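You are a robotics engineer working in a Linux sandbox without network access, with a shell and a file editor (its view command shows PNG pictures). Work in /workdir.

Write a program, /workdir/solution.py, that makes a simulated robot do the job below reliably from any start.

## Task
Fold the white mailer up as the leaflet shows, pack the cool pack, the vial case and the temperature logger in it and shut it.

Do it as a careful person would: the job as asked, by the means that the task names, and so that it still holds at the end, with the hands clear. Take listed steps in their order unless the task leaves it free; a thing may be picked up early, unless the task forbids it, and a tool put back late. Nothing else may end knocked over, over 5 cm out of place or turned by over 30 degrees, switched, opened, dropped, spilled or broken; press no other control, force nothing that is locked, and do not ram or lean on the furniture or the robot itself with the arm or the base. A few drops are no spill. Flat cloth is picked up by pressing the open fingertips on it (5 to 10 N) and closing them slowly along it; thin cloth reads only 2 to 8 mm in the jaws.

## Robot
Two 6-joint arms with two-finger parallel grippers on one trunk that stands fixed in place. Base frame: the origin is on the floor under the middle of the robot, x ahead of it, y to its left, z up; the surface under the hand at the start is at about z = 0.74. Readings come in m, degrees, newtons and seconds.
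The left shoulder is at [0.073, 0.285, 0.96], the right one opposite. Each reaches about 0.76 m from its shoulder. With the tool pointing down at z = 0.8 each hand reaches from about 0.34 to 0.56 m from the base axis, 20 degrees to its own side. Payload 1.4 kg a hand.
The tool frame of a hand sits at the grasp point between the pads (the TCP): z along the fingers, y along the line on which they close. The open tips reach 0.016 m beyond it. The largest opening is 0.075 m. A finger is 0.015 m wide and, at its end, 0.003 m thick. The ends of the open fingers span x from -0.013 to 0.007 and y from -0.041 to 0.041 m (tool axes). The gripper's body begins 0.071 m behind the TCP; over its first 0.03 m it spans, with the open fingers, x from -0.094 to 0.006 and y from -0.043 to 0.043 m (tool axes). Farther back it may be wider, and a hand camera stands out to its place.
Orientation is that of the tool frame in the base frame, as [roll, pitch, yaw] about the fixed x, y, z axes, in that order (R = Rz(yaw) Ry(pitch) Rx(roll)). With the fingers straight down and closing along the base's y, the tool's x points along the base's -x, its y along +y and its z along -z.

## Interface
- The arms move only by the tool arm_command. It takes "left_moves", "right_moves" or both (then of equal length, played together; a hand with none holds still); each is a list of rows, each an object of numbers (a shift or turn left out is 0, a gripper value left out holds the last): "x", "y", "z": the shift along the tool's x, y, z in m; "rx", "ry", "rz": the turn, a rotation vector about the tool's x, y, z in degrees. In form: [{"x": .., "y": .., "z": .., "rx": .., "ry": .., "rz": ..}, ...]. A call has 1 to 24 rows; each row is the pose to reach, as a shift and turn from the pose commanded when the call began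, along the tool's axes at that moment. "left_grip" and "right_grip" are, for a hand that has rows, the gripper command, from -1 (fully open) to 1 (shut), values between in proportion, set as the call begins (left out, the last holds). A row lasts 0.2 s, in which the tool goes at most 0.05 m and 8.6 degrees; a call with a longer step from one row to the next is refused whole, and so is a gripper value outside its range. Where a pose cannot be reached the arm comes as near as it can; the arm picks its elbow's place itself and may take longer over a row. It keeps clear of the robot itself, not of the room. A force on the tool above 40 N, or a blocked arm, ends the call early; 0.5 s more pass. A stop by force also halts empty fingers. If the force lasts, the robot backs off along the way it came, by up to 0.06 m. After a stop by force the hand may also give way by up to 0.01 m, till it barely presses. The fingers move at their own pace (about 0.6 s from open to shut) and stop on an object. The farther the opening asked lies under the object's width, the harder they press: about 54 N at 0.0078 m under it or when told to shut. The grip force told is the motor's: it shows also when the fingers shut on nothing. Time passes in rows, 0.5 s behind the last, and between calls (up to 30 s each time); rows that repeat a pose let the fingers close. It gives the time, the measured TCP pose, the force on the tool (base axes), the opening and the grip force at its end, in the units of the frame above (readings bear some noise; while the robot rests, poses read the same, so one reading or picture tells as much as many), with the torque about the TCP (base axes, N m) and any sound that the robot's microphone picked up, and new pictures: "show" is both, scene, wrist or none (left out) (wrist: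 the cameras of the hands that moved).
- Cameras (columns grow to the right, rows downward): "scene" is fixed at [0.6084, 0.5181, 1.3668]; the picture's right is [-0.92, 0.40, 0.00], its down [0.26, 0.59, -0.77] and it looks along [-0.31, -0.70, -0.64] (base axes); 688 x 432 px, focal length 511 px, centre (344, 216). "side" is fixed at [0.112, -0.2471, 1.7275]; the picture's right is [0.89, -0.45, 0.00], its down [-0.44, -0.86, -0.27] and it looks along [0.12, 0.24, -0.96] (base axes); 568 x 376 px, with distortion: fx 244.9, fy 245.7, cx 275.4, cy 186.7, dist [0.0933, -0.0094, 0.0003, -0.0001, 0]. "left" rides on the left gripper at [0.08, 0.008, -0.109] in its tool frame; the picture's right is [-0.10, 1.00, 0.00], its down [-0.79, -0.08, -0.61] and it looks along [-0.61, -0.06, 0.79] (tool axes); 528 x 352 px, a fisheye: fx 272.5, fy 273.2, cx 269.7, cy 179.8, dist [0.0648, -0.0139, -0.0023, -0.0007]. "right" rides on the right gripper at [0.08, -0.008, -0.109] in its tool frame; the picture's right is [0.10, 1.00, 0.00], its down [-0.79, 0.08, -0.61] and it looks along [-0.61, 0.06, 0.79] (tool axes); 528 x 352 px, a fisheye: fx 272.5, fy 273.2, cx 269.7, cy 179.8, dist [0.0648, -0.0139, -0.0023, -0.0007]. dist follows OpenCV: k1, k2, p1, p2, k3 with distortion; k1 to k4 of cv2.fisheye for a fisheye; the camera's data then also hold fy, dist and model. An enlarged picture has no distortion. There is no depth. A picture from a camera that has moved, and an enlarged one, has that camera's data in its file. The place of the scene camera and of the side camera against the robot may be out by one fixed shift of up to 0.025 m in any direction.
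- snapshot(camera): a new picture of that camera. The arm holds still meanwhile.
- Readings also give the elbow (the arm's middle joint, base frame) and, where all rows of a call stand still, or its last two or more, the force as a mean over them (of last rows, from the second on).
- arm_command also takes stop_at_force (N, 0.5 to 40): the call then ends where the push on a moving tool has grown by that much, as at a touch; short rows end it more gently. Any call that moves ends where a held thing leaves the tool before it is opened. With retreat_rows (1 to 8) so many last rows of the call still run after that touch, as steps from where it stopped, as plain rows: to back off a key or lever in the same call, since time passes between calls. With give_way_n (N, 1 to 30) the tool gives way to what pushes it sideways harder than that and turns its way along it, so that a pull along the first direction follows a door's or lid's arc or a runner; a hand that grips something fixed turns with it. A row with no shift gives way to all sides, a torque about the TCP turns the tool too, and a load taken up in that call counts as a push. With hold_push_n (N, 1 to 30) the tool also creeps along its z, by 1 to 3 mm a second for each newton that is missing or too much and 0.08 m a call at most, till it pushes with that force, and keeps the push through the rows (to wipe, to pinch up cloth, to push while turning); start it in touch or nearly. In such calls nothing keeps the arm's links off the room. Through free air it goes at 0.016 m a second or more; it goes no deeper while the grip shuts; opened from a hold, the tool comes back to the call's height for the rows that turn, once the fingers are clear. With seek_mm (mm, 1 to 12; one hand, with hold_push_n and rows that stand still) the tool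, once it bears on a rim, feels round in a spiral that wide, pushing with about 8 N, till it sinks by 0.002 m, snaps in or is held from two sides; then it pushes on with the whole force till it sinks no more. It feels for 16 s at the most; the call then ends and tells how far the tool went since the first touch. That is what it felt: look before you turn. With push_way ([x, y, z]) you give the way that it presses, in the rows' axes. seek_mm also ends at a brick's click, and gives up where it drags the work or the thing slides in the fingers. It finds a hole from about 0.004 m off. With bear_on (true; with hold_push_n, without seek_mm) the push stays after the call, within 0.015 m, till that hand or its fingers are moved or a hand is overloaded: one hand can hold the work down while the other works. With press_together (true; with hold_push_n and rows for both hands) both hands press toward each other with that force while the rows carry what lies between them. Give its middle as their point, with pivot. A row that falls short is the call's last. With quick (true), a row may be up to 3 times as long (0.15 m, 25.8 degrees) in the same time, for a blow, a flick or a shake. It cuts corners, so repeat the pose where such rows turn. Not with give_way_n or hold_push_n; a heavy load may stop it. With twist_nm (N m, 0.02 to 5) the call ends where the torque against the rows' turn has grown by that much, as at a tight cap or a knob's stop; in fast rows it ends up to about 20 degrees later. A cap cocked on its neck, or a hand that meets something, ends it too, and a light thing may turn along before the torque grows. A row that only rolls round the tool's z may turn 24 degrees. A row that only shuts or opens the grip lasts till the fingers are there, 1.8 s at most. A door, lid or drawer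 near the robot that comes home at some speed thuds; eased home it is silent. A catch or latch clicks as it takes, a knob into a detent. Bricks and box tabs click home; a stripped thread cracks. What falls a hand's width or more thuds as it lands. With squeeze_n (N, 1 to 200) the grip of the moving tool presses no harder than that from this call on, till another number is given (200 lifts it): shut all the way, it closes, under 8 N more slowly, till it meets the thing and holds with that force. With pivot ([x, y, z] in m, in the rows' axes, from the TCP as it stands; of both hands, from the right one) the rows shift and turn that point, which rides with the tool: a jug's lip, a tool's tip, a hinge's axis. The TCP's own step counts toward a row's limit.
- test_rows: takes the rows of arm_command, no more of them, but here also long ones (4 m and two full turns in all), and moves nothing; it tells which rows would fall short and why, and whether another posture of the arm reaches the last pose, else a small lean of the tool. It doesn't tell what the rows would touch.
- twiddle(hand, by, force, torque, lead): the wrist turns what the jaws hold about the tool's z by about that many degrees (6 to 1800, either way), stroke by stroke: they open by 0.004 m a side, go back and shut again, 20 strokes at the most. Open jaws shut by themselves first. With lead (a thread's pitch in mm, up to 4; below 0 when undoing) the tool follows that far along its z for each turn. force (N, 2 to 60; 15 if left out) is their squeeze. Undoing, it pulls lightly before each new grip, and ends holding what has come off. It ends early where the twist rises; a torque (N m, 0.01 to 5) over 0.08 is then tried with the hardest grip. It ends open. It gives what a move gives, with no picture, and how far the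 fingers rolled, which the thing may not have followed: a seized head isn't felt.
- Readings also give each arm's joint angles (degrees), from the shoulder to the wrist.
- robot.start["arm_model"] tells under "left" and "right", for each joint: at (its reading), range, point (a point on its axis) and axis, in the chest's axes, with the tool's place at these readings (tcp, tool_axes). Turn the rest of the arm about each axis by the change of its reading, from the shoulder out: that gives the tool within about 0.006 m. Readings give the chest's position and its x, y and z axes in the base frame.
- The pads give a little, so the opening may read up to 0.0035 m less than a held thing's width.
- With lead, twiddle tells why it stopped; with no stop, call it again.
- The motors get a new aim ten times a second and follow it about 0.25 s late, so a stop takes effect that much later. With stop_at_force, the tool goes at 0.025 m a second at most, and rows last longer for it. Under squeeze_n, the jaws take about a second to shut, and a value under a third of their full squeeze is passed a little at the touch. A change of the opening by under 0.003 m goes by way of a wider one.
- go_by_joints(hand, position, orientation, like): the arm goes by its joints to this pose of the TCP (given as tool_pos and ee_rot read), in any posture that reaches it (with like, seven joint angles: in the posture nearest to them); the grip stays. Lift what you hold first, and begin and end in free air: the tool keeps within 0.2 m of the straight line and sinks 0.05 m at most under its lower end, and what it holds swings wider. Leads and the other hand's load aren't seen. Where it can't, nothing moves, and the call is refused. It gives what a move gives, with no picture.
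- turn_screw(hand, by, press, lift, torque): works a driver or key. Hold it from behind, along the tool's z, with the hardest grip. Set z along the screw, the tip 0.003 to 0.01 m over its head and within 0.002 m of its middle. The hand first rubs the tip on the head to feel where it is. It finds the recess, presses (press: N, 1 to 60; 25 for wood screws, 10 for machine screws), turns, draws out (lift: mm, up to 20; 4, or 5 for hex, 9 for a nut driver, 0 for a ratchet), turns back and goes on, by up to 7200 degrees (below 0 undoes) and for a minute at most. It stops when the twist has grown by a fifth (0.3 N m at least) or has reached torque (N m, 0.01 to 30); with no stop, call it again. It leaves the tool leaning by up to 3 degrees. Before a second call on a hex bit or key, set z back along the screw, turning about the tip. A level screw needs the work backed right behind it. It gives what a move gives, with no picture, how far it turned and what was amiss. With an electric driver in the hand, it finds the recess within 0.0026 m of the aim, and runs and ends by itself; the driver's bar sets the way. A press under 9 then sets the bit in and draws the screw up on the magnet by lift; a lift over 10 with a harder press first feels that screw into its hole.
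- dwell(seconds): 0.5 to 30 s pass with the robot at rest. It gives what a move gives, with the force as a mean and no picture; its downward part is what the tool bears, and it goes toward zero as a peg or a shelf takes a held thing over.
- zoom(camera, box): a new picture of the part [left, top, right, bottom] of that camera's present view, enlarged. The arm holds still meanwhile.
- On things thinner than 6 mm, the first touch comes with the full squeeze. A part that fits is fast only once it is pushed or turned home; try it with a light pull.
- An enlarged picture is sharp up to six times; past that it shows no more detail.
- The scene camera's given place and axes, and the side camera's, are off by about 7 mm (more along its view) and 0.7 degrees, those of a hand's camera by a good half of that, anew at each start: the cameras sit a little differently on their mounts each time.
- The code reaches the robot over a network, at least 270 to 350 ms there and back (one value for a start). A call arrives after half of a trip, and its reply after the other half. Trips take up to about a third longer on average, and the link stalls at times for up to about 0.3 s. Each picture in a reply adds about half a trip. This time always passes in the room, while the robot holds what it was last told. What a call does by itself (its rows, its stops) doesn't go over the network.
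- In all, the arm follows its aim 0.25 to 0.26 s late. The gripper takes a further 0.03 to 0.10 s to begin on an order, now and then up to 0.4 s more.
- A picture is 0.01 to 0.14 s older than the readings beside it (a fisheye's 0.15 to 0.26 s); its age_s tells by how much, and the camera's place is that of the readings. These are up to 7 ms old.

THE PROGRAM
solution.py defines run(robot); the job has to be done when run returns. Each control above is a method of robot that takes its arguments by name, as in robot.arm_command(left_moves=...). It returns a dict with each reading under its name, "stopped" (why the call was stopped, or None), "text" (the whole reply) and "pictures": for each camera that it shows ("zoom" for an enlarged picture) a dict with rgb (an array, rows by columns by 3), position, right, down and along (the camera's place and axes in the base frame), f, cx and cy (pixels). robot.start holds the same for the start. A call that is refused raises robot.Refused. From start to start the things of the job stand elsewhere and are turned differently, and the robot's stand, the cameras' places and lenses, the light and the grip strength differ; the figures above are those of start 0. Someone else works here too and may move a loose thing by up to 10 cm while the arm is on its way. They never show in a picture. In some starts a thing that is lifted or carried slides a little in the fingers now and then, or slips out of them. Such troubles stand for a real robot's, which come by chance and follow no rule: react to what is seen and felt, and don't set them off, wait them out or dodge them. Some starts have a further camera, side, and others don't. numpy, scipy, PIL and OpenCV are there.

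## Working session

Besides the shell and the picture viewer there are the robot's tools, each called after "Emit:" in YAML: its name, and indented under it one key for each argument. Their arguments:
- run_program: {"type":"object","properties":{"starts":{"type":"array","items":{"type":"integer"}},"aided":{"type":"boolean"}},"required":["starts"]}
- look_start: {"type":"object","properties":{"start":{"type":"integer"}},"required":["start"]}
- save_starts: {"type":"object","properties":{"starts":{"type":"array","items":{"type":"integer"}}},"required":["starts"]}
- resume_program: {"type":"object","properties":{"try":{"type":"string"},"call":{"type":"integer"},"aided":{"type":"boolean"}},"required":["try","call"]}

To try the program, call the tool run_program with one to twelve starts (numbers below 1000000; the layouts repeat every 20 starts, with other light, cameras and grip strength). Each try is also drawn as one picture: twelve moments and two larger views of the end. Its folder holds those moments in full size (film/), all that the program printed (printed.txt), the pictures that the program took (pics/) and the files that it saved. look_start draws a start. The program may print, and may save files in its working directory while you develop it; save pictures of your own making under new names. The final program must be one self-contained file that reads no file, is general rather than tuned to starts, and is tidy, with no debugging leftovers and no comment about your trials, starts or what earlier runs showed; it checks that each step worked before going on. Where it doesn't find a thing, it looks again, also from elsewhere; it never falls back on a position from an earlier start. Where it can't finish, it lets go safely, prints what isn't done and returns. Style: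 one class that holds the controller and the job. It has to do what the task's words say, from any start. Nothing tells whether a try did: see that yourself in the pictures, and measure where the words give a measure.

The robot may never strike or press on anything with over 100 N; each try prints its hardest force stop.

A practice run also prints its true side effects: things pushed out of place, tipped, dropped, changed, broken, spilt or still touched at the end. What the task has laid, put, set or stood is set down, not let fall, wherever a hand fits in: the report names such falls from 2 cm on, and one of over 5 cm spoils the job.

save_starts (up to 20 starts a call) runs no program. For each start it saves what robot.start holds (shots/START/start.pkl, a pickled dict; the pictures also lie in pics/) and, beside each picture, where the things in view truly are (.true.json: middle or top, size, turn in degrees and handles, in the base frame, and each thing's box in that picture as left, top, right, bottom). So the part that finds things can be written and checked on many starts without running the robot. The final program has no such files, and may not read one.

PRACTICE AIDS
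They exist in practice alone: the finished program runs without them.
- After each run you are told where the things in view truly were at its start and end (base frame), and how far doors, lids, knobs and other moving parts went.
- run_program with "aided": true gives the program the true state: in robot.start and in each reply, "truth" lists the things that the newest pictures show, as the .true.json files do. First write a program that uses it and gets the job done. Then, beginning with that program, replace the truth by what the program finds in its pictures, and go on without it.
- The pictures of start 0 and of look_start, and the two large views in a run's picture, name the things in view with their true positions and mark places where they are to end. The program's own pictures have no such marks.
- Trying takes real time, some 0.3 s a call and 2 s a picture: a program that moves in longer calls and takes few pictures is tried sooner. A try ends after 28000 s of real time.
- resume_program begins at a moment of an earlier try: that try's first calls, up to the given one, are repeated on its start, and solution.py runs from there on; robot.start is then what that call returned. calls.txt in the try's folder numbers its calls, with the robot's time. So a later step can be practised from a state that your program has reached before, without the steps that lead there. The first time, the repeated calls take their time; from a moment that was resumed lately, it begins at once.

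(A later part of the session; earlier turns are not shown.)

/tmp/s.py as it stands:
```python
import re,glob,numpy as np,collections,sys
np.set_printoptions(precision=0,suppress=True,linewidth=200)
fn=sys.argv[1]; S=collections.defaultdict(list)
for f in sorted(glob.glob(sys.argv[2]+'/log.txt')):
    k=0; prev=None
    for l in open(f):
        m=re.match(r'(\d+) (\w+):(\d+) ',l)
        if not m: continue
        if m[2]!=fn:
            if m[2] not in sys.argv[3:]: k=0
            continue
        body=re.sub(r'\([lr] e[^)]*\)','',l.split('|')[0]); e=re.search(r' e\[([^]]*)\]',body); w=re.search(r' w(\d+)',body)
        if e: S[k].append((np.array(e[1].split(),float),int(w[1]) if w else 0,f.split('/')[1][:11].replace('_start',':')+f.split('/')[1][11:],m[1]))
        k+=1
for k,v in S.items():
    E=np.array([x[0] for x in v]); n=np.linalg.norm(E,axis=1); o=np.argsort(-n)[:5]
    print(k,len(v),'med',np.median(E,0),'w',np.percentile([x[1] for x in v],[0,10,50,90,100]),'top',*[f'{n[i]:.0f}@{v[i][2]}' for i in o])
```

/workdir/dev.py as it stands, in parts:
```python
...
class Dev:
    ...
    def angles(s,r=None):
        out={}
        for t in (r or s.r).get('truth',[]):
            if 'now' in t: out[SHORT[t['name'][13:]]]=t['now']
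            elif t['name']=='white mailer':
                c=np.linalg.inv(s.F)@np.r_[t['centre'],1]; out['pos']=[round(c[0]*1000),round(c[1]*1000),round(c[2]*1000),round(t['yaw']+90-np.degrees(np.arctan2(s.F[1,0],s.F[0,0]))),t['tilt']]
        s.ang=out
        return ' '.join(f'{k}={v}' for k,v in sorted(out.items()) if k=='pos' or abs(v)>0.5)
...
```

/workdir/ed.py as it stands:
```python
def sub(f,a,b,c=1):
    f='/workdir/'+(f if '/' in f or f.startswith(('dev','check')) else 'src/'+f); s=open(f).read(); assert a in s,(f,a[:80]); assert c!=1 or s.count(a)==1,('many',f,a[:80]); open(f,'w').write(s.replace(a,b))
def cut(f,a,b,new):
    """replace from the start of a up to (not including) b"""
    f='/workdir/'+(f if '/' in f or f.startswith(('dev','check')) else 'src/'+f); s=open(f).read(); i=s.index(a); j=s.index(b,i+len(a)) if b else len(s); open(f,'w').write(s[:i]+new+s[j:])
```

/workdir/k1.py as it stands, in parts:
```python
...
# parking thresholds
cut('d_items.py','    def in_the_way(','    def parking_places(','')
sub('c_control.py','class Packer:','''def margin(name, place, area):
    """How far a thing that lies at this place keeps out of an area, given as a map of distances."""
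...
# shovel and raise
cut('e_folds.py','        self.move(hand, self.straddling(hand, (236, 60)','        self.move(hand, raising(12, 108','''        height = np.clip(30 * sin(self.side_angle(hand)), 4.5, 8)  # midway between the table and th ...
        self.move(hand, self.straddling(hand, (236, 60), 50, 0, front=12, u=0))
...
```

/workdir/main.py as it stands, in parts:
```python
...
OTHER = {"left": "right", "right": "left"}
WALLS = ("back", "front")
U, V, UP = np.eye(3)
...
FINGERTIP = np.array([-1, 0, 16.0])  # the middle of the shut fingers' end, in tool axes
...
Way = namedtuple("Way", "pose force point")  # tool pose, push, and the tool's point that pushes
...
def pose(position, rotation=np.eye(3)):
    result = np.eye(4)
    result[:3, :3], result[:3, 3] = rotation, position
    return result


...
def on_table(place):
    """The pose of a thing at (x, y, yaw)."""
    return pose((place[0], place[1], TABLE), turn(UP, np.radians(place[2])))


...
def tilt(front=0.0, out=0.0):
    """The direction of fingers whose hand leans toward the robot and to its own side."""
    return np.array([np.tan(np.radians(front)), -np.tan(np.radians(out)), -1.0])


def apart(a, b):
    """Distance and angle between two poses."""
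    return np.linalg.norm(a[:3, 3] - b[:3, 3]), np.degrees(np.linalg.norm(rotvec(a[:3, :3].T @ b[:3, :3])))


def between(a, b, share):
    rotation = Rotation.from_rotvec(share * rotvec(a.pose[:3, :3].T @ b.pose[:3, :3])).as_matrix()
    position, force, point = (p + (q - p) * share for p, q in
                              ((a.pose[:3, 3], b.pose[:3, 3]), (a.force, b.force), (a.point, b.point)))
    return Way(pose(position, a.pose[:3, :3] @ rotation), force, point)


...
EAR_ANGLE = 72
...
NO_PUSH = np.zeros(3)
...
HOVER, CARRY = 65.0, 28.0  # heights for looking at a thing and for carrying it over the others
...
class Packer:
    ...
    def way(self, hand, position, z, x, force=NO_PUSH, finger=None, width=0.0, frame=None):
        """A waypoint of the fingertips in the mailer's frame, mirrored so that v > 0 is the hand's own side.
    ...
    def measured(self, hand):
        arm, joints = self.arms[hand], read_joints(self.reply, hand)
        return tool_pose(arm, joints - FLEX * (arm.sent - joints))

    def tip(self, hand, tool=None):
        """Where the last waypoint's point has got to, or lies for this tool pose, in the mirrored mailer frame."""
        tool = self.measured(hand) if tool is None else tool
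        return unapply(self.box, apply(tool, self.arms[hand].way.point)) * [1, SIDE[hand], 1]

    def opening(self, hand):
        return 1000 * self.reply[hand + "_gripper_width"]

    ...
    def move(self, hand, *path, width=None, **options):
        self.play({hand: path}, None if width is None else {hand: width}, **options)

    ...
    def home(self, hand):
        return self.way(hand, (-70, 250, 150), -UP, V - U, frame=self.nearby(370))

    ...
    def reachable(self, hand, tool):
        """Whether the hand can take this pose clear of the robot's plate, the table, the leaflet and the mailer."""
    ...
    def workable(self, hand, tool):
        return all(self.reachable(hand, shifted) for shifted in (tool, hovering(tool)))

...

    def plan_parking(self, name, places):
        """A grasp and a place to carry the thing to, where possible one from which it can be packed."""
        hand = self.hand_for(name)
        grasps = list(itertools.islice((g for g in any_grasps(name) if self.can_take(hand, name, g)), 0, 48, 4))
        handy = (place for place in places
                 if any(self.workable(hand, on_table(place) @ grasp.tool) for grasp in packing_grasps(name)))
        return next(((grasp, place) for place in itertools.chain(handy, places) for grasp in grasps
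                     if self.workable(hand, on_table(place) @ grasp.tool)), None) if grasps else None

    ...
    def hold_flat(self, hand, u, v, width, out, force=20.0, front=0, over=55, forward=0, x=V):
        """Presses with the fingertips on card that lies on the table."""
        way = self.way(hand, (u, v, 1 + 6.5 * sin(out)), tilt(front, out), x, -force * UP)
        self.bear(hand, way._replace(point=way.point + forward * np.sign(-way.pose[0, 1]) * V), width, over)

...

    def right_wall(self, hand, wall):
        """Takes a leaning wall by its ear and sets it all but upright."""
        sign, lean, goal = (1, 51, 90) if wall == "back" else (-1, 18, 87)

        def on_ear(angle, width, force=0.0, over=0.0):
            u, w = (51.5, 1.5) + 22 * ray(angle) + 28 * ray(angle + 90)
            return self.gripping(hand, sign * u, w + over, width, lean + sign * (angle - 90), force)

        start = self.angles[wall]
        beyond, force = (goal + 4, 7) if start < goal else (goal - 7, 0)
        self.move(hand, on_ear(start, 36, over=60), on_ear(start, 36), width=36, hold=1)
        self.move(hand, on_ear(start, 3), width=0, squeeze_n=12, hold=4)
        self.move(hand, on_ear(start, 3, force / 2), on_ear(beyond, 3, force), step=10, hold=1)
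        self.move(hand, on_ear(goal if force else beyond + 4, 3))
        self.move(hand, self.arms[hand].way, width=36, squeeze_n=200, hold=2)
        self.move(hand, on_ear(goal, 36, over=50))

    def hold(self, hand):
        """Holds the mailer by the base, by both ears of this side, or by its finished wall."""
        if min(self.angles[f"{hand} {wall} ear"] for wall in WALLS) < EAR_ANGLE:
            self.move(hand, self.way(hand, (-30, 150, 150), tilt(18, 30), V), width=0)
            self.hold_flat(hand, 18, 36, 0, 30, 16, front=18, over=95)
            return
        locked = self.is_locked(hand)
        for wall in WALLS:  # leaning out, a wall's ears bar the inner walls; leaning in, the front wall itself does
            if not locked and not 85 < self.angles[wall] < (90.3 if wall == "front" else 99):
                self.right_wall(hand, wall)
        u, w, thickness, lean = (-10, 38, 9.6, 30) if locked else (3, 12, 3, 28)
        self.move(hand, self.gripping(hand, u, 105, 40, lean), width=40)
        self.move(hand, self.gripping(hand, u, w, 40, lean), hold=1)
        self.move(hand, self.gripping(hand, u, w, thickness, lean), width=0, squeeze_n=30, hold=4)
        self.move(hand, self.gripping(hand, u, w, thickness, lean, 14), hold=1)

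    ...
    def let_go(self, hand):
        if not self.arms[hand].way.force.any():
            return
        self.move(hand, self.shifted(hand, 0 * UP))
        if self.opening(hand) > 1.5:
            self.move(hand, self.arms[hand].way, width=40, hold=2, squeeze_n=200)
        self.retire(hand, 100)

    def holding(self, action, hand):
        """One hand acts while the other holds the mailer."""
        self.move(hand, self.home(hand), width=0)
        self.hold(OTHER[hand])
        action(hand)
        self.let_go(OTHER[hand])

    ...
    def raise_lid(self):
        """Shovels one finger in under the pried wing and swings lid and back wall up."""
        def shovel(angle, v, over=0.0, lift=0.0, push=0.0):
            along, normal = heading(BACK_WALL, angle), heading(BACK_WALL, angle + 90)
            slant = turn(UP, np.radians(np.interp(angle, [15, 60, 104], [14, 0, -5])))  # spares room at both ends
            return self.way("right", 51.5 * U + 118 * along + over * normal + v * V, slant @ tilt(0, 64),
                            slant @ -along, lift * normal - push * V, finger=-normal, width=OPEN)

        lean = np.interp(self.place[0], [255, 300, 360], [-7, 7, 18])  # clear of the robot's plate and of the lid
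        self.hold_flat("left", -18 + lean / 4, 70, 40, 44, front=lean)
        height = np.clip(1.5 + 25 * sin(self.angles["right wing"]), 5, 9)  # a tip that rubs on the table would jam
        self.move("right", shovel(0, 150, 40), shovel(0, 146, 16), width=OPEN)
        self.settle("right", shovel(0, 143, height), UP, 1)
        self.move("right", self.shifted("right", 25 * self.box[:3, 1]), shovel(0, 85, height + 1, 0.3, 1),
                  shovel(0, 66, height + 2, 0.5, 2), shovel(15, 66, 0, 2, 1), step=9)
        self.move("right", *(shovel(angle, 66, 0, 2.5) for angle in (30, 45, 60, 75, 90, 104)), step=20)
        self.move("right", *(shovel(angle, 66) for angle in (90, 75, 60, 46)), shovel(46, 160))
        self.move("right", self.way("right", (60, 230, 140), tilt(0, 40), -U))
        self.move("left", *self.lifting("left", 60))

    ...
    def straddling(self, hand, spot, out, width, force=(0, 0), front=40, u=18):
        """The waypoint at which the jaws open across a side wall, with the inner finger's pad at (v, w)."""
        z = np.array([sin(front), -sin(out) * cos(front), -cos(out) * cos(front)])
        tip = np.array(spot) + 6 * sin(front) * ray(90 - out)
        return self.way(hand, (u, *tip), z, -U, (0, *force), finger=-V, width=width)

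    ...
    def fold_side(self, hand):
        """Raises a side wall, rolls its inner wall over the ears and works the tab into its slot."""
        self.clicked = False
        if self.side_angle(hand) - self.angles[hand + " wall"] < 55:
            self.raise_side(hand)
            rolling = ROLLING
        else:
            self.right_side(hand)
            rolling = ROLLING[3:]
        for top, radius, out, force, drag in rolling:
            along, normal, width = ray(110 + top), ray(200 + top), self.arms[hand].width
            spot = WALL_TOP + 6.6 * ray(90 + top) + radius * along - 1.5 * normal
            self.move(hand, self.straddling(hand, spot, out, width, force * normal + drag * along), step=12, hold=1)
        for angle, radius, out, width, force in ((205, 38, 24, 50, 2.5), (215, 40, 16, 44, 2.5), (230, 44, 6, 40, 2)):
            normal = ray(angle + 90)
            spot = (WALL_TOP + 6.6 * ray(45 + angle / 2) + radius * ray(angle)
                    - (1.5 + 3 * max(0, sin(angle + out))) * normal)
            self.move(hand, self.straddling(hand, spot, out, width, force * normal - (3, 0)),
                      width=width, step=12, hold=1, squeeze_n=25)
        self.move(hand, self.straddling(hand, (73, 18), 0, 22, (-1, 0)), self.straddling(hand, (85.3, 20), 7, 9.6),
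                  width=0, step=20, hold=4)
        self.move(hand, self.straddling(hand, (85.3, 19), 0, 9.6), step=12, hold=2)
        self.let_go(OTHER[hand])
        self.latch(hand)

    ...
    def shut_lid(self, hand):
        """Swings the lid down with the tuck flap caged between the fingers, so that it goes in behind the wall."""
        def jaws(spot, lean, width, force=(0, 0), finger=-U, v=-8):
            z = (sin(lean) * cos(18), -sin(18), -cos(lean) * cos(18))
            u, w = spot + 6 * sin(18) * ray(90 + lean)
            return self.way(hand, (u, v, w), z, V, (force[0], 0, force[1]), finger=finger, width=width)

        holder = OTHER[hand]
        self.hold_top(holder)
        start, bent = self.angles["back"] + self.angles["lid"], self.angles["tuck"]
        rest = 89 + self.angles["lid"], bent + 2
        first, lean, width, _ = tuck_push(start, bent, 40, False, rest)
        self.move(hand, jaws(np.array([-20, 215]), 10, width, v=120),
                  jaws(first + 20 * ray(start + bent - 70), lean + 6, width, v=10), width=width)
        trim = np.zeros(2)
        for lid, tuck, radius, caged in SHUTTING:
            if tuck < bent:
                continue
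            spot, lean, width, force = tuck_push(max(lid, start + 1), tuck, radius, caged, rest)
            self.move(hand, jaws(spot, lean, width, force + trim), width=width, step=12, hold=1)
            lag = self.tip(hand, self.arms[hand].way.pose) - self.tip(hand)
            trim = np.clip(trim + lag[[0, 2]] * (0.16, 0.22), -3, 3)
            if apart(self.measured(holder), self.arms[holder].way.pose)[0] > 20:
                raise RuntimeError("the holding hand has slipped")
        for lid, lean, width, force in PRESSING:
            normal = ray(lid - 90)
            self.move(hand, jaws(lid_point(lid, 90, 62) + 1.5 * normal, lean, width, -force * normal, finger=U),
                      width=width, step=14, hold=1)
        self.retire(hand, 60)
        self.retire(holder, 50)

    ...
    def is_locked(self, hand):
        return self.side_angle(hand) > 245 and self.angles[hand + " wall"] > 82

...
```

```bash
cd /workdir; cat src/b_course.py; grep -n "SCANS" -A14 src/b_vision.py | head -60; cat devwrap.py
```

```text
# ---------------------------------------------------------------- the courses of the folds

# A flap is pushed round a point of its crease, from `flat` through `raised`, by fingers whose x axis is near x.
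# They touch it within its length and under its top, begin with `force` and end within `slack` of the goal. They
# follow a slip along the flap beyond `slip`. A row of the course gives for an angle the fingertips' distance from
# the crease, the hand's lean (as for tilt), the hardest push, a push toward the crease, and the next stride.
Fold = namedtuple("Fold", "crease flat raised x length top force slack slip course")
FRONT_WALL = Fold(np.array([-51.5, 28, 1.5]), -U, UP, V, 59, 99, 4.5, 2, 4,
                  [(20, 57, 30, 18, 8, 1.5, 20), (45, 57, 32, 18, 8, 0, 20), (80, 47, 33, 18, 8, 0, 20),
                   (130, 47, 33, 18, 8, 0, 20), (140, 47, 33, 18, 28, 0, 20)])
BACK_WALL = Fold(np.array([51.5, 50, 1.5]), U, UP, -U, 211, 6, 2, 1.5, 99,
                 [(40, 105, 16, 58, 3, 0.7, 20), (90, 85, 0, 58, 3.5, 0, 18), (105, 70, 0, 58, 5, 0, 15),
                  (130, 52, 3, 26, 8, -0.5, 10), (140, 50, 5, 20, 28, -1.5, 9)])
BACK_EAR_START = Fold(np.array([51.5, 90, 18]), V, -U, 0.1 * V - U, 48, 48, 1.2, 5, 99,
                      [(30, 37, 0, 54, 4, 0, 35), (100, 37, 18, 54, 4, 0, 35)])
BACK_EAR = Fold(np.array([51.5, 90, 22]), V, -U, V, 48, 48, 1, 3, 99,
                [(35, 37, 22, 45, 3, 0, 35), (100, 37, 30, 33, 3, 0, 35)])
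FRONT_EAR = Fold(np.array([-51.5, 90, 16]), V, U, V, 48, 48, 1.2, 3, 99,
                 [(0, 38, 18, 32, 4, 0, 35), (50, 38, 16, 39, 4, 0, 35), (120, 38, 0, 40, 3, 0, 35)])
WING = Fold(None, V, -U, -UP, 50, 999, 2.8, 8, 99, [(0, 39, 0, 68, 5, 0, 22)])
PRY_PUSH = 22.0
PRY_VARIANTS = ((0.42, 3), (0.3, 0), (0.42, 6), (0.18, 0))  # the outer finger's share of the push, and extra squeeze
EAR_ANGLE = 72
WALL_TOP = np.array([93.4, 60.5])  # v and w of an upright side wall's upper crease
# Rolling a side over: the top strip's angle, the finger's distance from it, the hand's lean, the push and the drag.
# A push close to the narrow strip folds that strip; one farther out would fold the inner wall alone.
ROLLING = ((20, 8, 42, 7, 0), (40, 8, 42, 7, 1), (60, 10, 42, 6, 2), (80, 12, 38, 6, 3), (95, 14, 32, 6, 3.5),
           (105, 16, 25, 6, 3.5))
# Latching it: the hand's lean, the push and the squeeze.
LATCHING = ((-8, 4, 14), (-15, 6, 14), (-21, 9, 14), (-25, 12, 14))
LOCKED_SIDE = {"wall": 89.5, "top": 86.0, "inner": 94.0, "front ear": 89.5, "back ear": 89.5}
# Where each thing is lowered (v), where it is slid to, and the hand's roll that keeps the fingers off the side wall.
SLOTS = {"cool pack": (38, 38, 7), "vial case": (-18, -4, 0), "temperature logger": (-52, -52, -8)}
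# Shutting the lid: its angle from flat, the tuck flap's angle, the front finger's distance from the flap's crease,
# and whether the rear finger bears on the lid's back. Once the flap is bent enough, the hand turns with the lid.
SHUTTING = ((86, 55, 40, False), (95, 64, 40, False), (105, 73, 40, False), (115, 80, 39, False), (123, 86, 38, False),
            (130, 93, 36, True), (136, 103, 34, True), (141, 111, 32, True), (144, 114, 31.5, True),
            (148, 114, 31.5, True), (152, 114, 31.5, True), (157, 114, 31.5, True))
# Pressing it home with the rear finger: the lid's angle, the hand's lean, the jaws' width and the push.
PRESSING = ((161, 20, 47, 4.5), (166, 11, 55, 4.5), (171, 4, 64, 5), (180, 4, 72, 7), (180, 4, 72, 12))


def course(fold, angle):
    angles, *columns = np.transpose(fold.course)
    return [np.interp(angle, angles, column) for column in columns]


def heading(fold, angle):
    return fold.flat * cos(angle) + fold.raised * sin(angle)


def lid_point(lid, back, distance=99.6):
    """The u and w of a point on the lid, by the lid's and the back wall's angles from flat."""
    return (51.5, 1.5) + 59 * ray(back) + distance * ray(lid)


def tuck_push(lid, tuck, radius, caged, rest):
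    """The front finger's place, the hand's lean, the jaws' width and the push that hold lid and flap at these angles.

    The creases are slack at the angles in `rest`.
    """
    back = np.interp(lid, [86, 95], [85, 90])
    hinge, edge = lid_point(lid, back, 0), lid_point(lid, back)
    outside, width = ray(lid + tuck - 90), 41 if caged else 50
    spot = edge + radius * ray(lid + tuck) + 1.5 * outside
    depth = 1.5 - (spot - hinge) @ ray(lid - 90)
    lean = max(9, lid - 90 - np.degrees(np.arccos(depth / width)) + (0 if caged else 6))
    moments = np.clip([3.3 * (tuck - rest[1]), 12 * (lid - rest[0])], 0, [160, 170])  # N mm
    push = np.linalg.solve([(spot - pivot)[::-1] * (-1, 1) for pivot in (edge, hinge)], moments)
    front = moments[0] / radius
    rear = (moments[1] - front * (radius + 99.6 * cos(tuck))) / ((spot + width * ray(lean) - hinge) @ ray(lid))
    return spot, lean, width, -front * outside - rear * ray(lid - 90) if caged and rear > 0 else push
228:SCANS = {"back": (-3, 130, 1.6), "lid": (-36, 94, 2), "front": (-3, 130, 3), "tuck": (-20, 110, 4),
229-         "wall": (-3, 100, 2), "inner": (-4, 130, 3), "ear": (-60, 130, 4), "wing": (-30, 130, 4)}
230-
231-
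232-def scan_hinges(views, place, angles, names, least):
233-    """Turns each of these hinges through its range, and leaves it where the pictures agree best."""
234:    for kind, span in SCANS.items():
235-        for name in (name for name in HINGES if name in names and name.endswith(kind)):
236-            trials = [angles] + [{**angles, name: angle} for angle in np.arange(*span) if angle > least.get(name, -90)]
237-            angles = max(trials, key=lambda trial: agreement(views, place, trial) + 8 * (trial is angles))
238-    return angles
239-
240-
241-def fit_shape(views, place, angles, changed, fixed, least):
242-    """The mailer's place and shape from a guess.
243-
244-    The changed hinges may be far out, the fixed ones are known, and some are known to be bent by at least so much.
245-    """
246-    place, _ = search_mailer(views, place, angles, *((120, 27) if len(views) <= 2 else (240, 63)))
247-    doubtful = set(changed)
248-    for _ in range(3):
# logging subclass of the real program (development only)
import sys, pickle, json, os, time, traceback, inspect
sys.path.insert(0,'/workdir')
import numpy as np, cv2
import main
from main import *
np.set_printoptions(precision=1,suppress=True,linewidth=200)
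SH={'front wall':'front','back wall':'back','lid':'lid','tuck flap':'tuck'}
for s_ in HANDS:
    for n,k in (('front ear','front ear'),('back ear','back ear'),('outer wall','wall'),('wall top','top'),('inner wall','inner'),('lid wing','wing')): SH[s_+' '+n]=s_+' '+k
AB={'front':'F','back':'B','lid':'lid','tuck':'tuck'}
for s_ in HANDS:
    for n,k in (('front ear','fe'),('back ear','be'),('wall','o'),('top','t'),('inner','i'),('wing','w')): AB[s_+' '+n]=s_[0].upper()+k
PV={'front wall':(-51.5,0),'back wall':(51.5,0),'left outer wall':(0,93.4),'right outer wall':(0,-93.4)}
def read_truth(r):
    ang={}; items={}; P=[];Q=[]; yaw=None; extra=None
    for t in r.get('truth') or []:
        n=t['name']
        if 'now' in t and n[13:] in SH: ang[SH[n[13:]]]=t['now']
        if n=='white mailer': P.append((0,0));Q.append(t['centre'][:2]); yaw=np.radians(t['yaw']+90); extra=(round(t['centre'][2]*1000-741),t.get('tilt'))
        if n[13:] in PV and 'pivot' in t: P.append(PV[n[13:]]);Q.append(t['pivot'][:2])
        if n in ITEMS: items[n]=np.r_[np.array(t['centre'][:2])*1000,t['yaw']+90,t['centre'][2]*1000-740,t.get('tilt',0)]
    place=None
    if len(P)>1 or yaw is not None:
        P=np.array(P,float);Q=np.array(Q)*1000; p=P-P.mean(0); q=Q-Q.mean(0)
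        if len(P)>2 or yaw is None: yaw=np.arctan2((p[:,0]*q[:,1]-p[:,1]*q[:,0]).sum(),(p*q).sum())
        place=np.r_[Q.mean(0)-turn(UP,yaw)[:2,:2]@P.mean(0),np.degrees(yaw)]
    return place,ang,items,extra
class Counter:
    def __init__(s,robot,d): s.r=robot; s.d=d; s.start=robot.start; s.Refused=robot.Refused
    def __getattr__(s,name):
        f=getattr(s.r,name)
        def g(**a):
            r=f(**a); s.d.n+=1; s.d.seen(r); return r
        return g
def fmt(ang,thr=0.6): return ' '.join(f'{AB[k]}={v:.0f}' for k,v in ang.items() if abs(v)>thr)
class Dev(Packer):
    def __init__(s,robot,state=None):
        s.n=0; s.out=open('log.txt','w'); s.tplace=None; s.tang={}; s.titems={}; s.textra=None; s.fresh={}; s.gauge=np.eye(4); s.shown={}
        s.data=[]; s.shots=[]; s.t0=time.time(); s.ims=[]; s.states={}
        if state:
            s.robot=Counter(robot,s); s.reply=robot.start
            s.__dict__.update(pickle.load(open(f'/workdir/runs/{state[0]}/state.pkl','rb'))[state[1]]); s.seen(robot.start); s.load=None; s.attempt=0; s.clicked=False; s.adrift=getattr(s,"adrift",set())
        else: s.seen(robot.start); super().__init__(Counter(robot,s))
    def log(s,*a): print(*a,file=s.out,flush=True)
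    def mark(s,name=''):
        skip=('send','robot','reply','out','data','shots','ims','states','t0','views')
        s.states[s.n]=pickle.loads(pickle.dumps({k:v for k,v in s.__dict__.items() if k not in skip}))
        pickle.dump(s.states,open('state.pkl','wb')); s.log(f'== {s.n} {name} t={s.reply.get("t")} real={time.time()-s.t0:.0f}')
    def seen(s,r):
        p,a,i,e=read_truth(r); s.fresh=a
        if p is not None: s.tplace=p
        s.tang.update(a); s.titems.update(i); s.textra=e
    def true_place(s,p=None):
        M=s.gauge@on_table(s.tplace if p is None else p); return np.r_[M[:2,3],np.degrees(np.arctan2(M[1,0],M[0,0]))]
    def caller(s):
        names=[f.function+':'+str(f.lineno) for f in inspect.stack(0)[2:8] if f.function not in('play','move','settle','take_views','<listcomp>','<lambda>','snap')]
        return names[0] if names else ''
    def send(s,rows,options):
        super().send(rows,options); r=s.reply; o=[]
        for h in HANDS:
            if h not in rows[0]:
                a=s.arms[h]
                if a.way.force.any():
                    e=((apply(s.measured(h),a.way.point)-apply(a.way.pose,a.way.point))@s.box[:3,:3])*[1,SIDE[h],1]
                    if np.abs(e-s.__dict__.get('lasthold',0)).max()>1.5: o.append(f'({h[0]} e{e} f{np.array(r[h+"_wrist_force"])})'); s.lasthold=e
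                continue
            a=s.arms[h]; e=apply(s.measured(h),a.way.point)-apply(a.way.pose,a.way.point); m=np.array([1,SIDE[h],1])
            o.append(f'{h[0]} {s.tip(h)} e{(e@s.box[:3,:3])*m}'+(f' F{(a.way.force@s.box[:3,:3])*m}' if a.way.force.any() else '')+(f' w{s.opening(h):.0f}' if s.opening(h)>0.5 else '')+(f' g{r[h+"_gripper_force"]:.0f}' if r[h+'_gripper_force']>2 and s.opening(h)>0.5 else ''))
            s.data.append((s.n,h,a.sent,read_joints(r,h),a.way.force,r[h+'_wrist_force'],rows[-2][h][2] if len(rows)>1 else None))
        ch={k:v for k,v in s.fresh.items() if abs(v-s.shown.get(k,0))>1}; s.shown.update(ch)
        d=''
        if s.tplace is not None and s.place.any():
            dp=s.true_place()-s.place
            if np.abs(dp).max()>1.5: d=f'dp{dp}'
            if s.textra and (abs(s.textra[0])>2): d+=f' z{s.textra}'
        extra=[k+': '+str(v) for k,v in r.items() if not (k in('t','text','stopped','truth','pictures') or k.startswith(('left_','right_','chest')) or 'allow a turn' in k or 'stops so far' in k)]
        s.log(s.n,s.caller(),*o,'|',fmt(ch,-1),d,*extra)
    def view(s,hand):
        v=super().view(hand); p=s.reply['pictures'][hand]
        s.shots.append(dict(n=s.n,hand=hand,picture=p,joints=v.joints,camera=v.camera,tplace=s.tplace,gauge=s.gauge,tang=dict(s.tang),fresh=dict(s.fresh),titems=dict(s.titems),place=np.array(s.place),angles=dict(s.angles),who=s.caller()))
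        return v
    def sight_blank(s,view,place):
        r=super().sight_blank(view,place)
        if r is None: s.log('  no sight',view.hand)
        return r
    def calibrate(s,views):
        t=time.time(); s.log('coarse',s.place,'true',s.tplace)
        if not super().calibrate(views): s.log('NOT CALIBRATED'); return False
        for h,a in s.arms.items():
            x=a.errors; E=[]
            for seen in s.blank_sightings[-1][1]:
                if seen.hand==h:
                    A=s.box@seen.camera@np.linalg.inv(camera_mount(a)); B=tool_pose(a,seen.joints); E.append(np.r_[B[:3,3]-A[:3,3],apart(A,B)[1]])
            s.log(' ',h,np.degrees(x[:6]),x[6:9],np.degrees(x[9:12]),x[12:15],np.degrees(x[15:18]),round(x[18],2),'rms',np.sqrt(np.mean(np.square(E),0)),'tips',np.nanstd(s.fingertips[h],0).ravel())
        s.log('place',s.place,'true',s.tplace,f'{time.time()-t:.1f}s')
        if s.tplace is not None: s.gauge=s.box@np.linalg.inv(on_table(s.tplace))
        return True
    def sight_near(s,view,name):
        r=super().sight_near(view,name); s.log_items([name]); return r
    def find_items(s,views,names):
        super().find_items(views,names); s.log_items(names)
    def fit_state(s,views,expected):
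        t=time.time(); f=super().fit_state(views,expected)
        def show(n):
            a=f.angles[n]; t=s.tang.get(n,0)
            return f"{AB[n]}={a:.0f}"+(f"/{t:.0f}{'' if n in s.fresh else '?'}" if abs(a-t)>2.5 else '')
        s.log('  look',f.place,'err',f.place-s.true_place() if s.tplace is not None else '',f'sh {f.share:.2f} {time.time()-t:.0f}s',*[show(n) for n in HINGES if max(abs(f.angles[n]),abs(s.tang.get(n,0)))>2.5],*(['amiss',[AB.get(n,n) for n in f.amiss]] if f.amiss else []))
        s.shots[-1].update(expected=expected,fit=f)
        return f
    def look(s,*a,**k):
        r=super().look(*a,**k); s.mark('look'); return r
    def clear_hands(s):
        s.log('  clear_hands',sys.exc_info()[1]); super().clear_hands()
    def log_items(s,names):
        for n in names:
            t=s.true_place(s.titems[n][:3]) if n in s.titems else None; e=None
            if t is not None and n in s.items: e=s.items[n]-t; e[2]=(e[2]+90)%180-90
            s.log('  item',n,s.items.get(n),'err',e)
    def map_table(s,views):
        super().map_table(views); s.log('near',s.near,'far',s.far,'left',s.left); cv2.imwrite('room.png',np.clip(s.room[::-1,::-1]*3+(s.room[::-1,::-1]>0)*60,0,255).astype(np.uint8))
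    def save(s):
        pickle.dump(s.data,open('data.pkl','wb')); pickle.dump(s.shots,open('shots.pkl','wb')); s.mark('end')
    def guarded(s,f):
        try: f()
        except Exception: s.log(traceback.format_exc())
        s.save()

def find_state(robot):
    import glob,re
    t=robot.start['t']
    if t<1: return None
    for f in sorted(glob.glob('/workdir/runs/*/log.txt'))[::-1]:
        for n,tt in re.findall(r'^== (\d+) .* t=([\d.]+) ',open(f).read(),re.M):
            if abs(float(tt)-t)<0.05: return f.split('/')[-2],int(n)
    raise Exception('no state for t=%s'%t)
def run_all(robot,only=None):
    state=find_state(robot); d=Dev(robot,state); d.log('state',state)
    def job():
        steps=[d.prepare,d.lift_lid,d.pry_walls,d.raise_walls,d.turn_ears,d.lock_sides,d.pack_all,d.turn_flaps,d.shut]
        if state: steps=steps[5 if max(d.angles[h+' wall'] for h in HANDS)>30 else 4 if d.angles['back']>70 else 1:]
        for step in steps:
            step(); d.mark(step.__name__); d.save()
            if step.__name__==only: break
    d.guarded(job)
```

```bash
cd /workdir; cp main.py main_064.py; cat > /tmp/e1.py <<'EOF'
import sys; sys.path.insert(0,'/workdir')
from ed import *
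sub('e_folds.py','self.hold_flat("left", -18 + lean / 4, 70, 40, 44, front=lean)','self.hold_flat("left", -18 + lean / 4, 72, 40, 38, front=lean)')
sub('b_vision.py','"tuck": (-20, 110, 4)','"tuck": (-20, 62, 4)')
sub('e_folds.py','start, bent = self.angles["back"] + self.angles["lid"], self.angles["tuck"]','start, bent = self.angles["back"] + self.angles["lid"], min(self.angles["tuck"], 54)')
sub('e_folds.py','def right_wall(self, hand, wall):','def right_wall(self, hand, wall, start):')
sub('e_folds.py','''        start = self.angles[wall]
        beyond, force''','''        beyond, force''')
cut('e_folds.py','    def hold(self, hand):','        u, w, thickness, lean = (-10','''    def hold_base(self, hand):
        self.move(hand, self.way(hand, (-30, 150, 150), tilt(18, 30), V), width=0)
        self.hold_flat(hand, 18, 36, 0, 30, 16, front=18, over=95)

    def hold_side(self, hand):
        """Holds the mailer by both ears of this side, or by its finished wall."""
        locked = self.is_locked(hand)
        for wall in WALLS:  # leaning out, a wall's ears bar the inner walls; leaning in, the front wall itself does
            if not locked and not 85 < self.angles[wall] < (90.3 if wall == "front" else 99):
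                self.right_wall(hand, wall, self.angles[wall])
                if self.angles[wall] < 81:
                    self.right_wall(hand, wall, 82)
''')
cut('e_folds.py','    def holding(self, action, hand):','        action(hand)','''    def holding(self, action, hand):
        """One hand acts while the other holds the mailer."""
        loose = min(self.angles[f"{OTHER[hand]} {wall} ear"] for wall in WALLS) < EAR_ANGLE
        self.move(hand, self.home(hand), width=0)
        (self.hold_base if loose or action == self.fold_ears else self.hold_side)(OTHER[hand])
''')
sub('e_folds.py','''                      width=width, step=12, hold=1, squeeze_n=25)
''','''                      width=width, step=12, hold=1, squeeze_n=25)
            if np.linalg.norm(self.lag(hand)) > 30:
                raise RuntimeError("the inner wall doesn't come round")
''')
sub('e_folds.py','''        self.move(hand, self.straddling(hand, (85.3, 19), 0, 9.6), step=12, hold=2)
        self.let_go(OTHER[hand])''','''        if self.opening(hand) < 5:
            raise RuntimeError("the side wall isn't between the jaws")
        self.move(hand, self.straddling(hand, (85.3, 19), 0, 9.6), step=12, hold=2)
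        self.let_go(OTHER[hand])''')
sub('e_folds.py','''            lag = self.tip(hand, self.arms[hand].way.pose) - self.tip(hand)
            trim = np.clip(trim + lag[[0, 2]] * (0.16, 0.22), -3, 3)
            if apart(self.measured(holder), self.arms[holder].way.pose)[0] > 20:''','''            trim = np.clip(trim + self.lag(hand)[[0, 2]] * (0.16, 0.22), -3, 3)
            if np.linalg.norm(self.lag(holder)) > 20:''')
sub('c_control.py','''    def opening(self, hand):''','''    def lag(self, hand):
        return self.tip(hand, self.arms[hand].way.pose) - self.tip(hand)

    def opening(self, hand):''')
sub('d_items.py','''    def plan_parking(self, name, places):''','''    def can_carry(self, hand, name, grasp, place):
        start, goal = (Way(on_table(end) @ grasp.tool, NO_PUSH, FINGERTIP) for end in (self.items[name], place))
        return self.workable(hand, goal.pose) and all(
            self.reachable(hand, pose(CARRY * UP) @ between(start, goal, share).pose) for share in (0.5, 0.25, 0.75))

    def plan_parking(self, name, places):''')
sub('d_items.py','''if self.workable(hand, on_table(place) @ grasp.tool)), None) if grasps else None''','''if self.can_carry(hand, name, grasp, place)), None) if grasps else None''')
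EOF
python3 /tmp/e1.py && ./build.sh && grep -n "self.hold(\|\.hold(" main.py check.py; sed -n 1,200p check.py | cut -c1-220; python3 /tmp/s.py fold_side 'runs/06[34]*' | head -30
```

```text
# dry run of the steps: joint limits, gaps, room needed
import sys,pickle,inspect,numpy as np,cv2
import main; from main import *
import body,kin
ST=pickle.load(open('/workdir/shots/9/start.pkl','rb')); KK={h:kin.Kin(ST['arm_model'][h]) for h in HANDS}
DIST=[cv2.distanceTransform((RASTER!=i).astype(np.uint8),cv2.DIST_L2,5) for i in range(len(PANELS))]
def card_gap(S,box,angles,skip=()):
    P=unapply(box,S[:,:3]); best=(999,'',0)
    for i,(n,F) in enumerate(zip(PANELS,panel_frames(angles))):
        if n in skip: continue
        p=unapply(F,P); c=np.clip(np.round(p[:,:2]+300),0,599).astype(int)
        d=np.hypot(DIST[i][c[:,1],c[:,0]]+np.linalg.norm(p[:,:2]+300-c,axis=1)*(np.abs(p[:,:2]).max(1)>299),p[:,2]-1.5)-1.5-S[:,3]
        best=min(best,(d.min(),n,int(d.argmin())))
    return best
class R: start=ST; Refused=KeyError
class Dry(Packer):
    def __init__(s,place,angles):
        super().__init__(R); s.place=np.array(place,float); s.angles.update(angles); s.reply=dict(ST); s.reply.update(stopped=None,text=''); s.rec={}; s.far=900; s.left=600; s.near=100; s.on=False
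        for h in HANDS: s.move(h,s.aimed(h,*LOOKOUTS[0][:2]))
        s.on=True
    def note(s,k,v,info=''):
        if k not in s.rec or v<s.rec[k][0]:
            fr=[f for f in inspect.stack(0)[2:12] if f.filename.endswith('main.py') and f.function not in('play','move','settle','take_views','<genexpr>','bear','retire','ease_back','push_round','hold_flat','hold_floor')
            s.rec[k]=(v,f'{fr[0].function}:{fr[0].lineno}' if fr else '',info)
    def measured(s,hand):
        w=s.arms[hand].way; f=np.linalg.norm(w.force)
        return pose(-w.force/f*(4 if f<20 and s.lagging() else 0))@w.pose if f else w.pose
    def lagging(s): return any(f.function=='push_round' for f in inspect.stack(0)[1:5])
    def opening(s,h): return max(s.arms[h].width,getattr(s,'held',0))
    def send(s,rows,options):
        for row in rows:
            S={}
            for h in HANDS:
                a=s.arms[h]; way,q,qc=row[h] if h in row else (a.way,a.joints,a.sent)
                S[h]=(body.arm_spheres(KK[h],qc,h,a.width),body.arm_spheres(KK[h],q,h,a.width)*1000)
                if h in row and s.on:
                    m=np.degrees(np.minimum(q-a.limits[:,0],a.limits[:,1]-q)); s.note('joint',m.min(),f'{h[0]}J{m.argmin()+1}')
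                    s.note('elbow',np.degrees(q[2]),h[0]); s.note('plat',1000*body.platform_gap(S[h][0]),h[0])
                    P=S[h][1][:-17-6]; P=np.vstack([P,S[h][1][-17:]]); w=P[:,2]-TABLE
                    s.note('behind',-((P[:,0]+P[:,3]*1.1-0.466*np.minimum(w,270)).max()-s.place[0]),h[0])
                    if h=='left':
                        k=P[:,0]>300; s.note('left',-((P[k,1]+P[k,3]-np.interp(w[k]-P[k,3],[70,71,135,136],[5,25,25,50])).max(initial=0)-s.place[1]))
                    B=S[h][1][S[h][1][:,3]>0]; s.note('table',(B[:,2]-B[:,3]-TABLE).min(),h[0])
                    g=card_gap(B,s.box,s.angles,s.skip)
                    if s.skip and h=='right' and s.angles['back']<60 and s.arms['left'].way.force.any() and row is rows[-1]:
                        for b in range(50,165,4):
                            for l in (0,-10,-20): gg=card_gap(S['left'][1],s.box,{**s.angles,'back':b,'lid':l},[n for n in PANELS if n not in LID]); s.note('swing',gg[0],f'{b} {gg[1:]}')
                    pass; s.note('card',g[0],f'{h[0]} {g[1]} {g[2]}')
            if s.on: s.note('arms',1000*body.gap(S['left'][0],S['right'][0]))
        for hand,(way,joints,sent) in rows[-1].items():
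            a=s.arms[hand]; a.way,a.joints,a.sent=way,joints,sent; s.reply[hand+'_joint angles']=np.insert(np.degrees(joints),2,0)
    def take_views(s,paths): s.play(paths,dict.fromkeys(paths,OPEN),step=45,twist=8); return []
    def look(s,*a,**k): s.take_views({h:[s.aimed(h,*LOOKOUTS[0][:2])] for h in HANDS})
    def seek_item(s,name): s.items[name]=np.array([450,400*(1 if name=='cool pack' else -1),0])
    def pick(s,h,name,grasps):
        s.items[name]=np.array([450,400*SIDE[h],15*SIDE[h]]); g=grasps[0]; s.on=False; s.move(OTHER[h], s.way(OTHER[h], (340, 280, 160), -UP, -U, frame=WORLD))
        s.move(h,Way(pose(CARRY*UP)@on_table(s.items[name])@g.tool,NO_PUSH,FINGERTIP),width=g.width); s.held=g.width; s.on=True; s.load=h,name,g; return g
A0={'right wing':10}; A1={**A0,'back':48}; A2={**A1,'front':6,'left inner':16,'right inner':16}
A3={**A2,'front':87,'left front ear':-33,'right front ear':-33}; A4={**A3,'back':88,'front':82,'left back ear':-33,'right back ear':-33}
A5={**A4,**{f'{h} {w} ear':85 for h in HANDS for w in('front','back')}}
A6={**A5,**{f'{h} {w}':90 for h in HANDS for w in('wall','top','inner')},'back':86}; A7={**A6,'left wing':88,'right wing':88}; A8={**A7,'tuck':51,'back':84}
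LID=('back','lid','tuck','left wing','right wing','left back ear','right back ear')
def holding(d,a,h): d.holding(a,h)
A45={**A4,'back':78,'right front ear':85,'right back ear':85}
STEPS={'looks':(A6,lambda d:[d.take_views({h:[d.aimed(h,*l[:2])] for h in HANDS}) for l in LOOKOUTS],()),'looks0':({},lambda d:[d.take_views({h:[d.aimed(h,*l[:2])] for h in HANDS}) for l in LOOKOUTS],()),'wingpry':({},la
 'sidepry':(A1,lambda d:[(d.pry_side(h),d.look()) for h in HANDS],()),'front':(A2,lambda d:d.fold_front(),()),'back':(A3,lambda d:d.fold_back(),LID),
 'earsL':(A45,lambda d:holding(d,d.fold_ears,'left'),()),'earsR':(A4,lambda d:holding(d,d.fold_ears,'right'),()),'sideL':(A5,lambda d:holding(d,d.fold_side,'left'),()),'sideR':({**A5,'right wing':0,'left wall':90,'left t
 'retry':({**A5,'left wall':54,'left top':38,'left inner':70},lambda d:holding(d,d.fold_side,'left'),()),
 'pack':(A6,lambda d:[(d.pack(n),d.look()) for n in SLOTS],()),'wingL':(A6,lambda d:holding(d,d.fold_wing,'left'),()),'wingR':(A6,lambda d:holding(d,d.fold_wing,'right'),()),
 'tuck':(A7,lambda d:holding(d,d.fold_tuck,'right'),LID),'shut':(A8,lambda d:d.shut_lid('right'),LID),
 'slide':({},lambda d:d.slide(d.place+[5,5,3]),()),'slide2':(A4,lambda d:d.slide(d.place+[5,5,3]),()),'slide3':(A6,lambda d:d.slide(d.place+[5,5,3]),()),'close':({},lambda d:d.tour(CLOSE_UPS),())}
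def check(name,places,verbose=True):
    A,f,skip=STEPS[name]; rec={}
    for p in places:
        d=Dry(p,A); d.skip=skip
        try: f(d); d.look()
        except RuntimeError as e: d.note('fail',-1,str(e)); import traceback; print('   FAIL',p,e,[f'{x.name}:{x.lineno}' for x in traceback.extract_tb(sys.exc_info()[2])][2:5])
        for k,v in d.rec.items():
            if k not in rec or v[0]<rec[k][0]: rec[k]=v+(p,)
    lim=dict(joint=3,elbow=42,plat=15,arms=14,behind=-140,left=-435,table=8,card=4,swing=12)
    print(name,' '.join(f'{k} {rec[k][0]:.0f}' for k in lim if k in rec))
    for k in lim:
        if k in rec and rec[k][0]<lim[k]: print('      ',k,f'{rec[k][0]:.0f}',*rec[k][1:])
if __name__=='__main__':
    names=sys.argv[1].split(',') if sys.argv[1]!='all' else STEPS
    places=eval(sys.argv[2]) if len(sys.argv)>2 else [(390,0,0)]
    for n in names: check(n,places)
0 46 med [-1. -2.  2.] w [36. 63. 64. 64. 64.] top 10@063:16 9@064:21 9@063:16 8@063:16 8@064:21
1 46 med [-1. -2.  3.] w [36. 64. 64. 64. 64.] top 9@064:21 8@063:16 8@064:21 8@064:21 8@063:16
2 46 med [-2. -2.  1.] w [36. 63. 64. 64. 65.] top 12@064:21 12@064:21 11@064:21 11@064:21 11@063:25
3 46 med [-4. -1. -4.] w [50. 64. 64. 64. 65.] top 17@064:21 16@064:21 16@064:21 15@063:16 15@063:25
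4 46 med [-5. -0. -6.] w [43. 64. 64. 64. 65.] top 22@064:16 22@063:25 22@064:21 21@064:21 21@064:21
5 46 med [ -8.   3. -11.] w [ 2. 64. 64. 64. 65.] top 27@063:25 26@063:25 25@064:16 25@064:21 25@064:21
6 46 med [-10.  -1.  -6.] w [11. 49. 50. 50. 50.] top 41@064:21 41@064:21 38@064:21 37@064:21 19@064:16
7 45 med [-9.  0. -6.] w [ 8. 42. 44. 44. 47.] top 43@064:21 40@064:21 40@064:21 17@063:25 16@064:23
8 42 med [-7. -2. -2.] w [12. 39. 40. 40. 41.] top 49@064:21 30@064:21 13@064:23 12@063:25 12@064:38
9 42 med [-1. -2.  0.] w [ 0. 15. 18. 20. 21.] top 60@064:21 7@063:1 7@063:7 7@064:33 6@064:21
10 41 med [-2.  0.  2.] w [ 0.  9.  9. 17. 20.] top 52@064:21 17@064:21 8@063:7 8@064:14 7@064:15
```

```bash
cd /workdir; python3 - <<'EOF'
import sys; sys.path.insert(0,'/workdir')
from ed import *
sub('check.py',"def opening(s,h): return max(s.arms[h].width,getattr(s,'held',0))","def opening(s,h): return max(s.arms[h].width,getattr(s,'held',0),10*(inspect.stack(0)[1].function=='fold_side'))")
EOF
python3 check.py lid "[(255,0,0),(265,-40,0),(280,0,3),(300,0,-3),(330,-30,0),(360,0,0)]"; python3 check.py earsL,earsR,sideL,sideR,shut "[(395,0,0),(350,-30,3),(370,10,-3)]"; cat solution.py
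```

```text
lid joint 16 elbow 83 plat 16 arms 53 behind -249 left -242 table 35 card 33
       behind -249 raise_lid:1549 r (280, 0, 3)
earsL joint 17 elbow 70 plat 21 arms 44 behind -188 left -370 table 36 card 4
       behind -188 fold_ears:1588 l (370, 10, -3)
       card 4 fold_ears:1589 l left wing 0 (395, 0, 0)
earsR joint 10 elbow 70 plat 28 arms 43 behind -190 left -268 table 35 card 2
       behind -190 fold_ears:1588 r (350, -30, 3)
       card 2 fold_ears:1593 r right wing 0 (350, -30, 3)
sideL joint 12 elbow 105 plat 3 arms 49 behind -78 left -434 table 18 card 3
       plat 3 fold_side:1653 l (350, -30, 3)
       card 3 hold_side:1441 r right wing 0 (350, -30, 3)
sideR joint 16 elbow 108 plat -13 arms 44 behind -78 left -233 table 18 card 16
       plat -13 hold_side:1441 l (350, -30, 3)
shut joint 24 elbow 57 plat 35 arms 53 behind -47 left -279 table 86 card 81
import sys; sys.path.insert(0,'/workdir')
from devwrap import *
def run(robot): run_all(robot)
```

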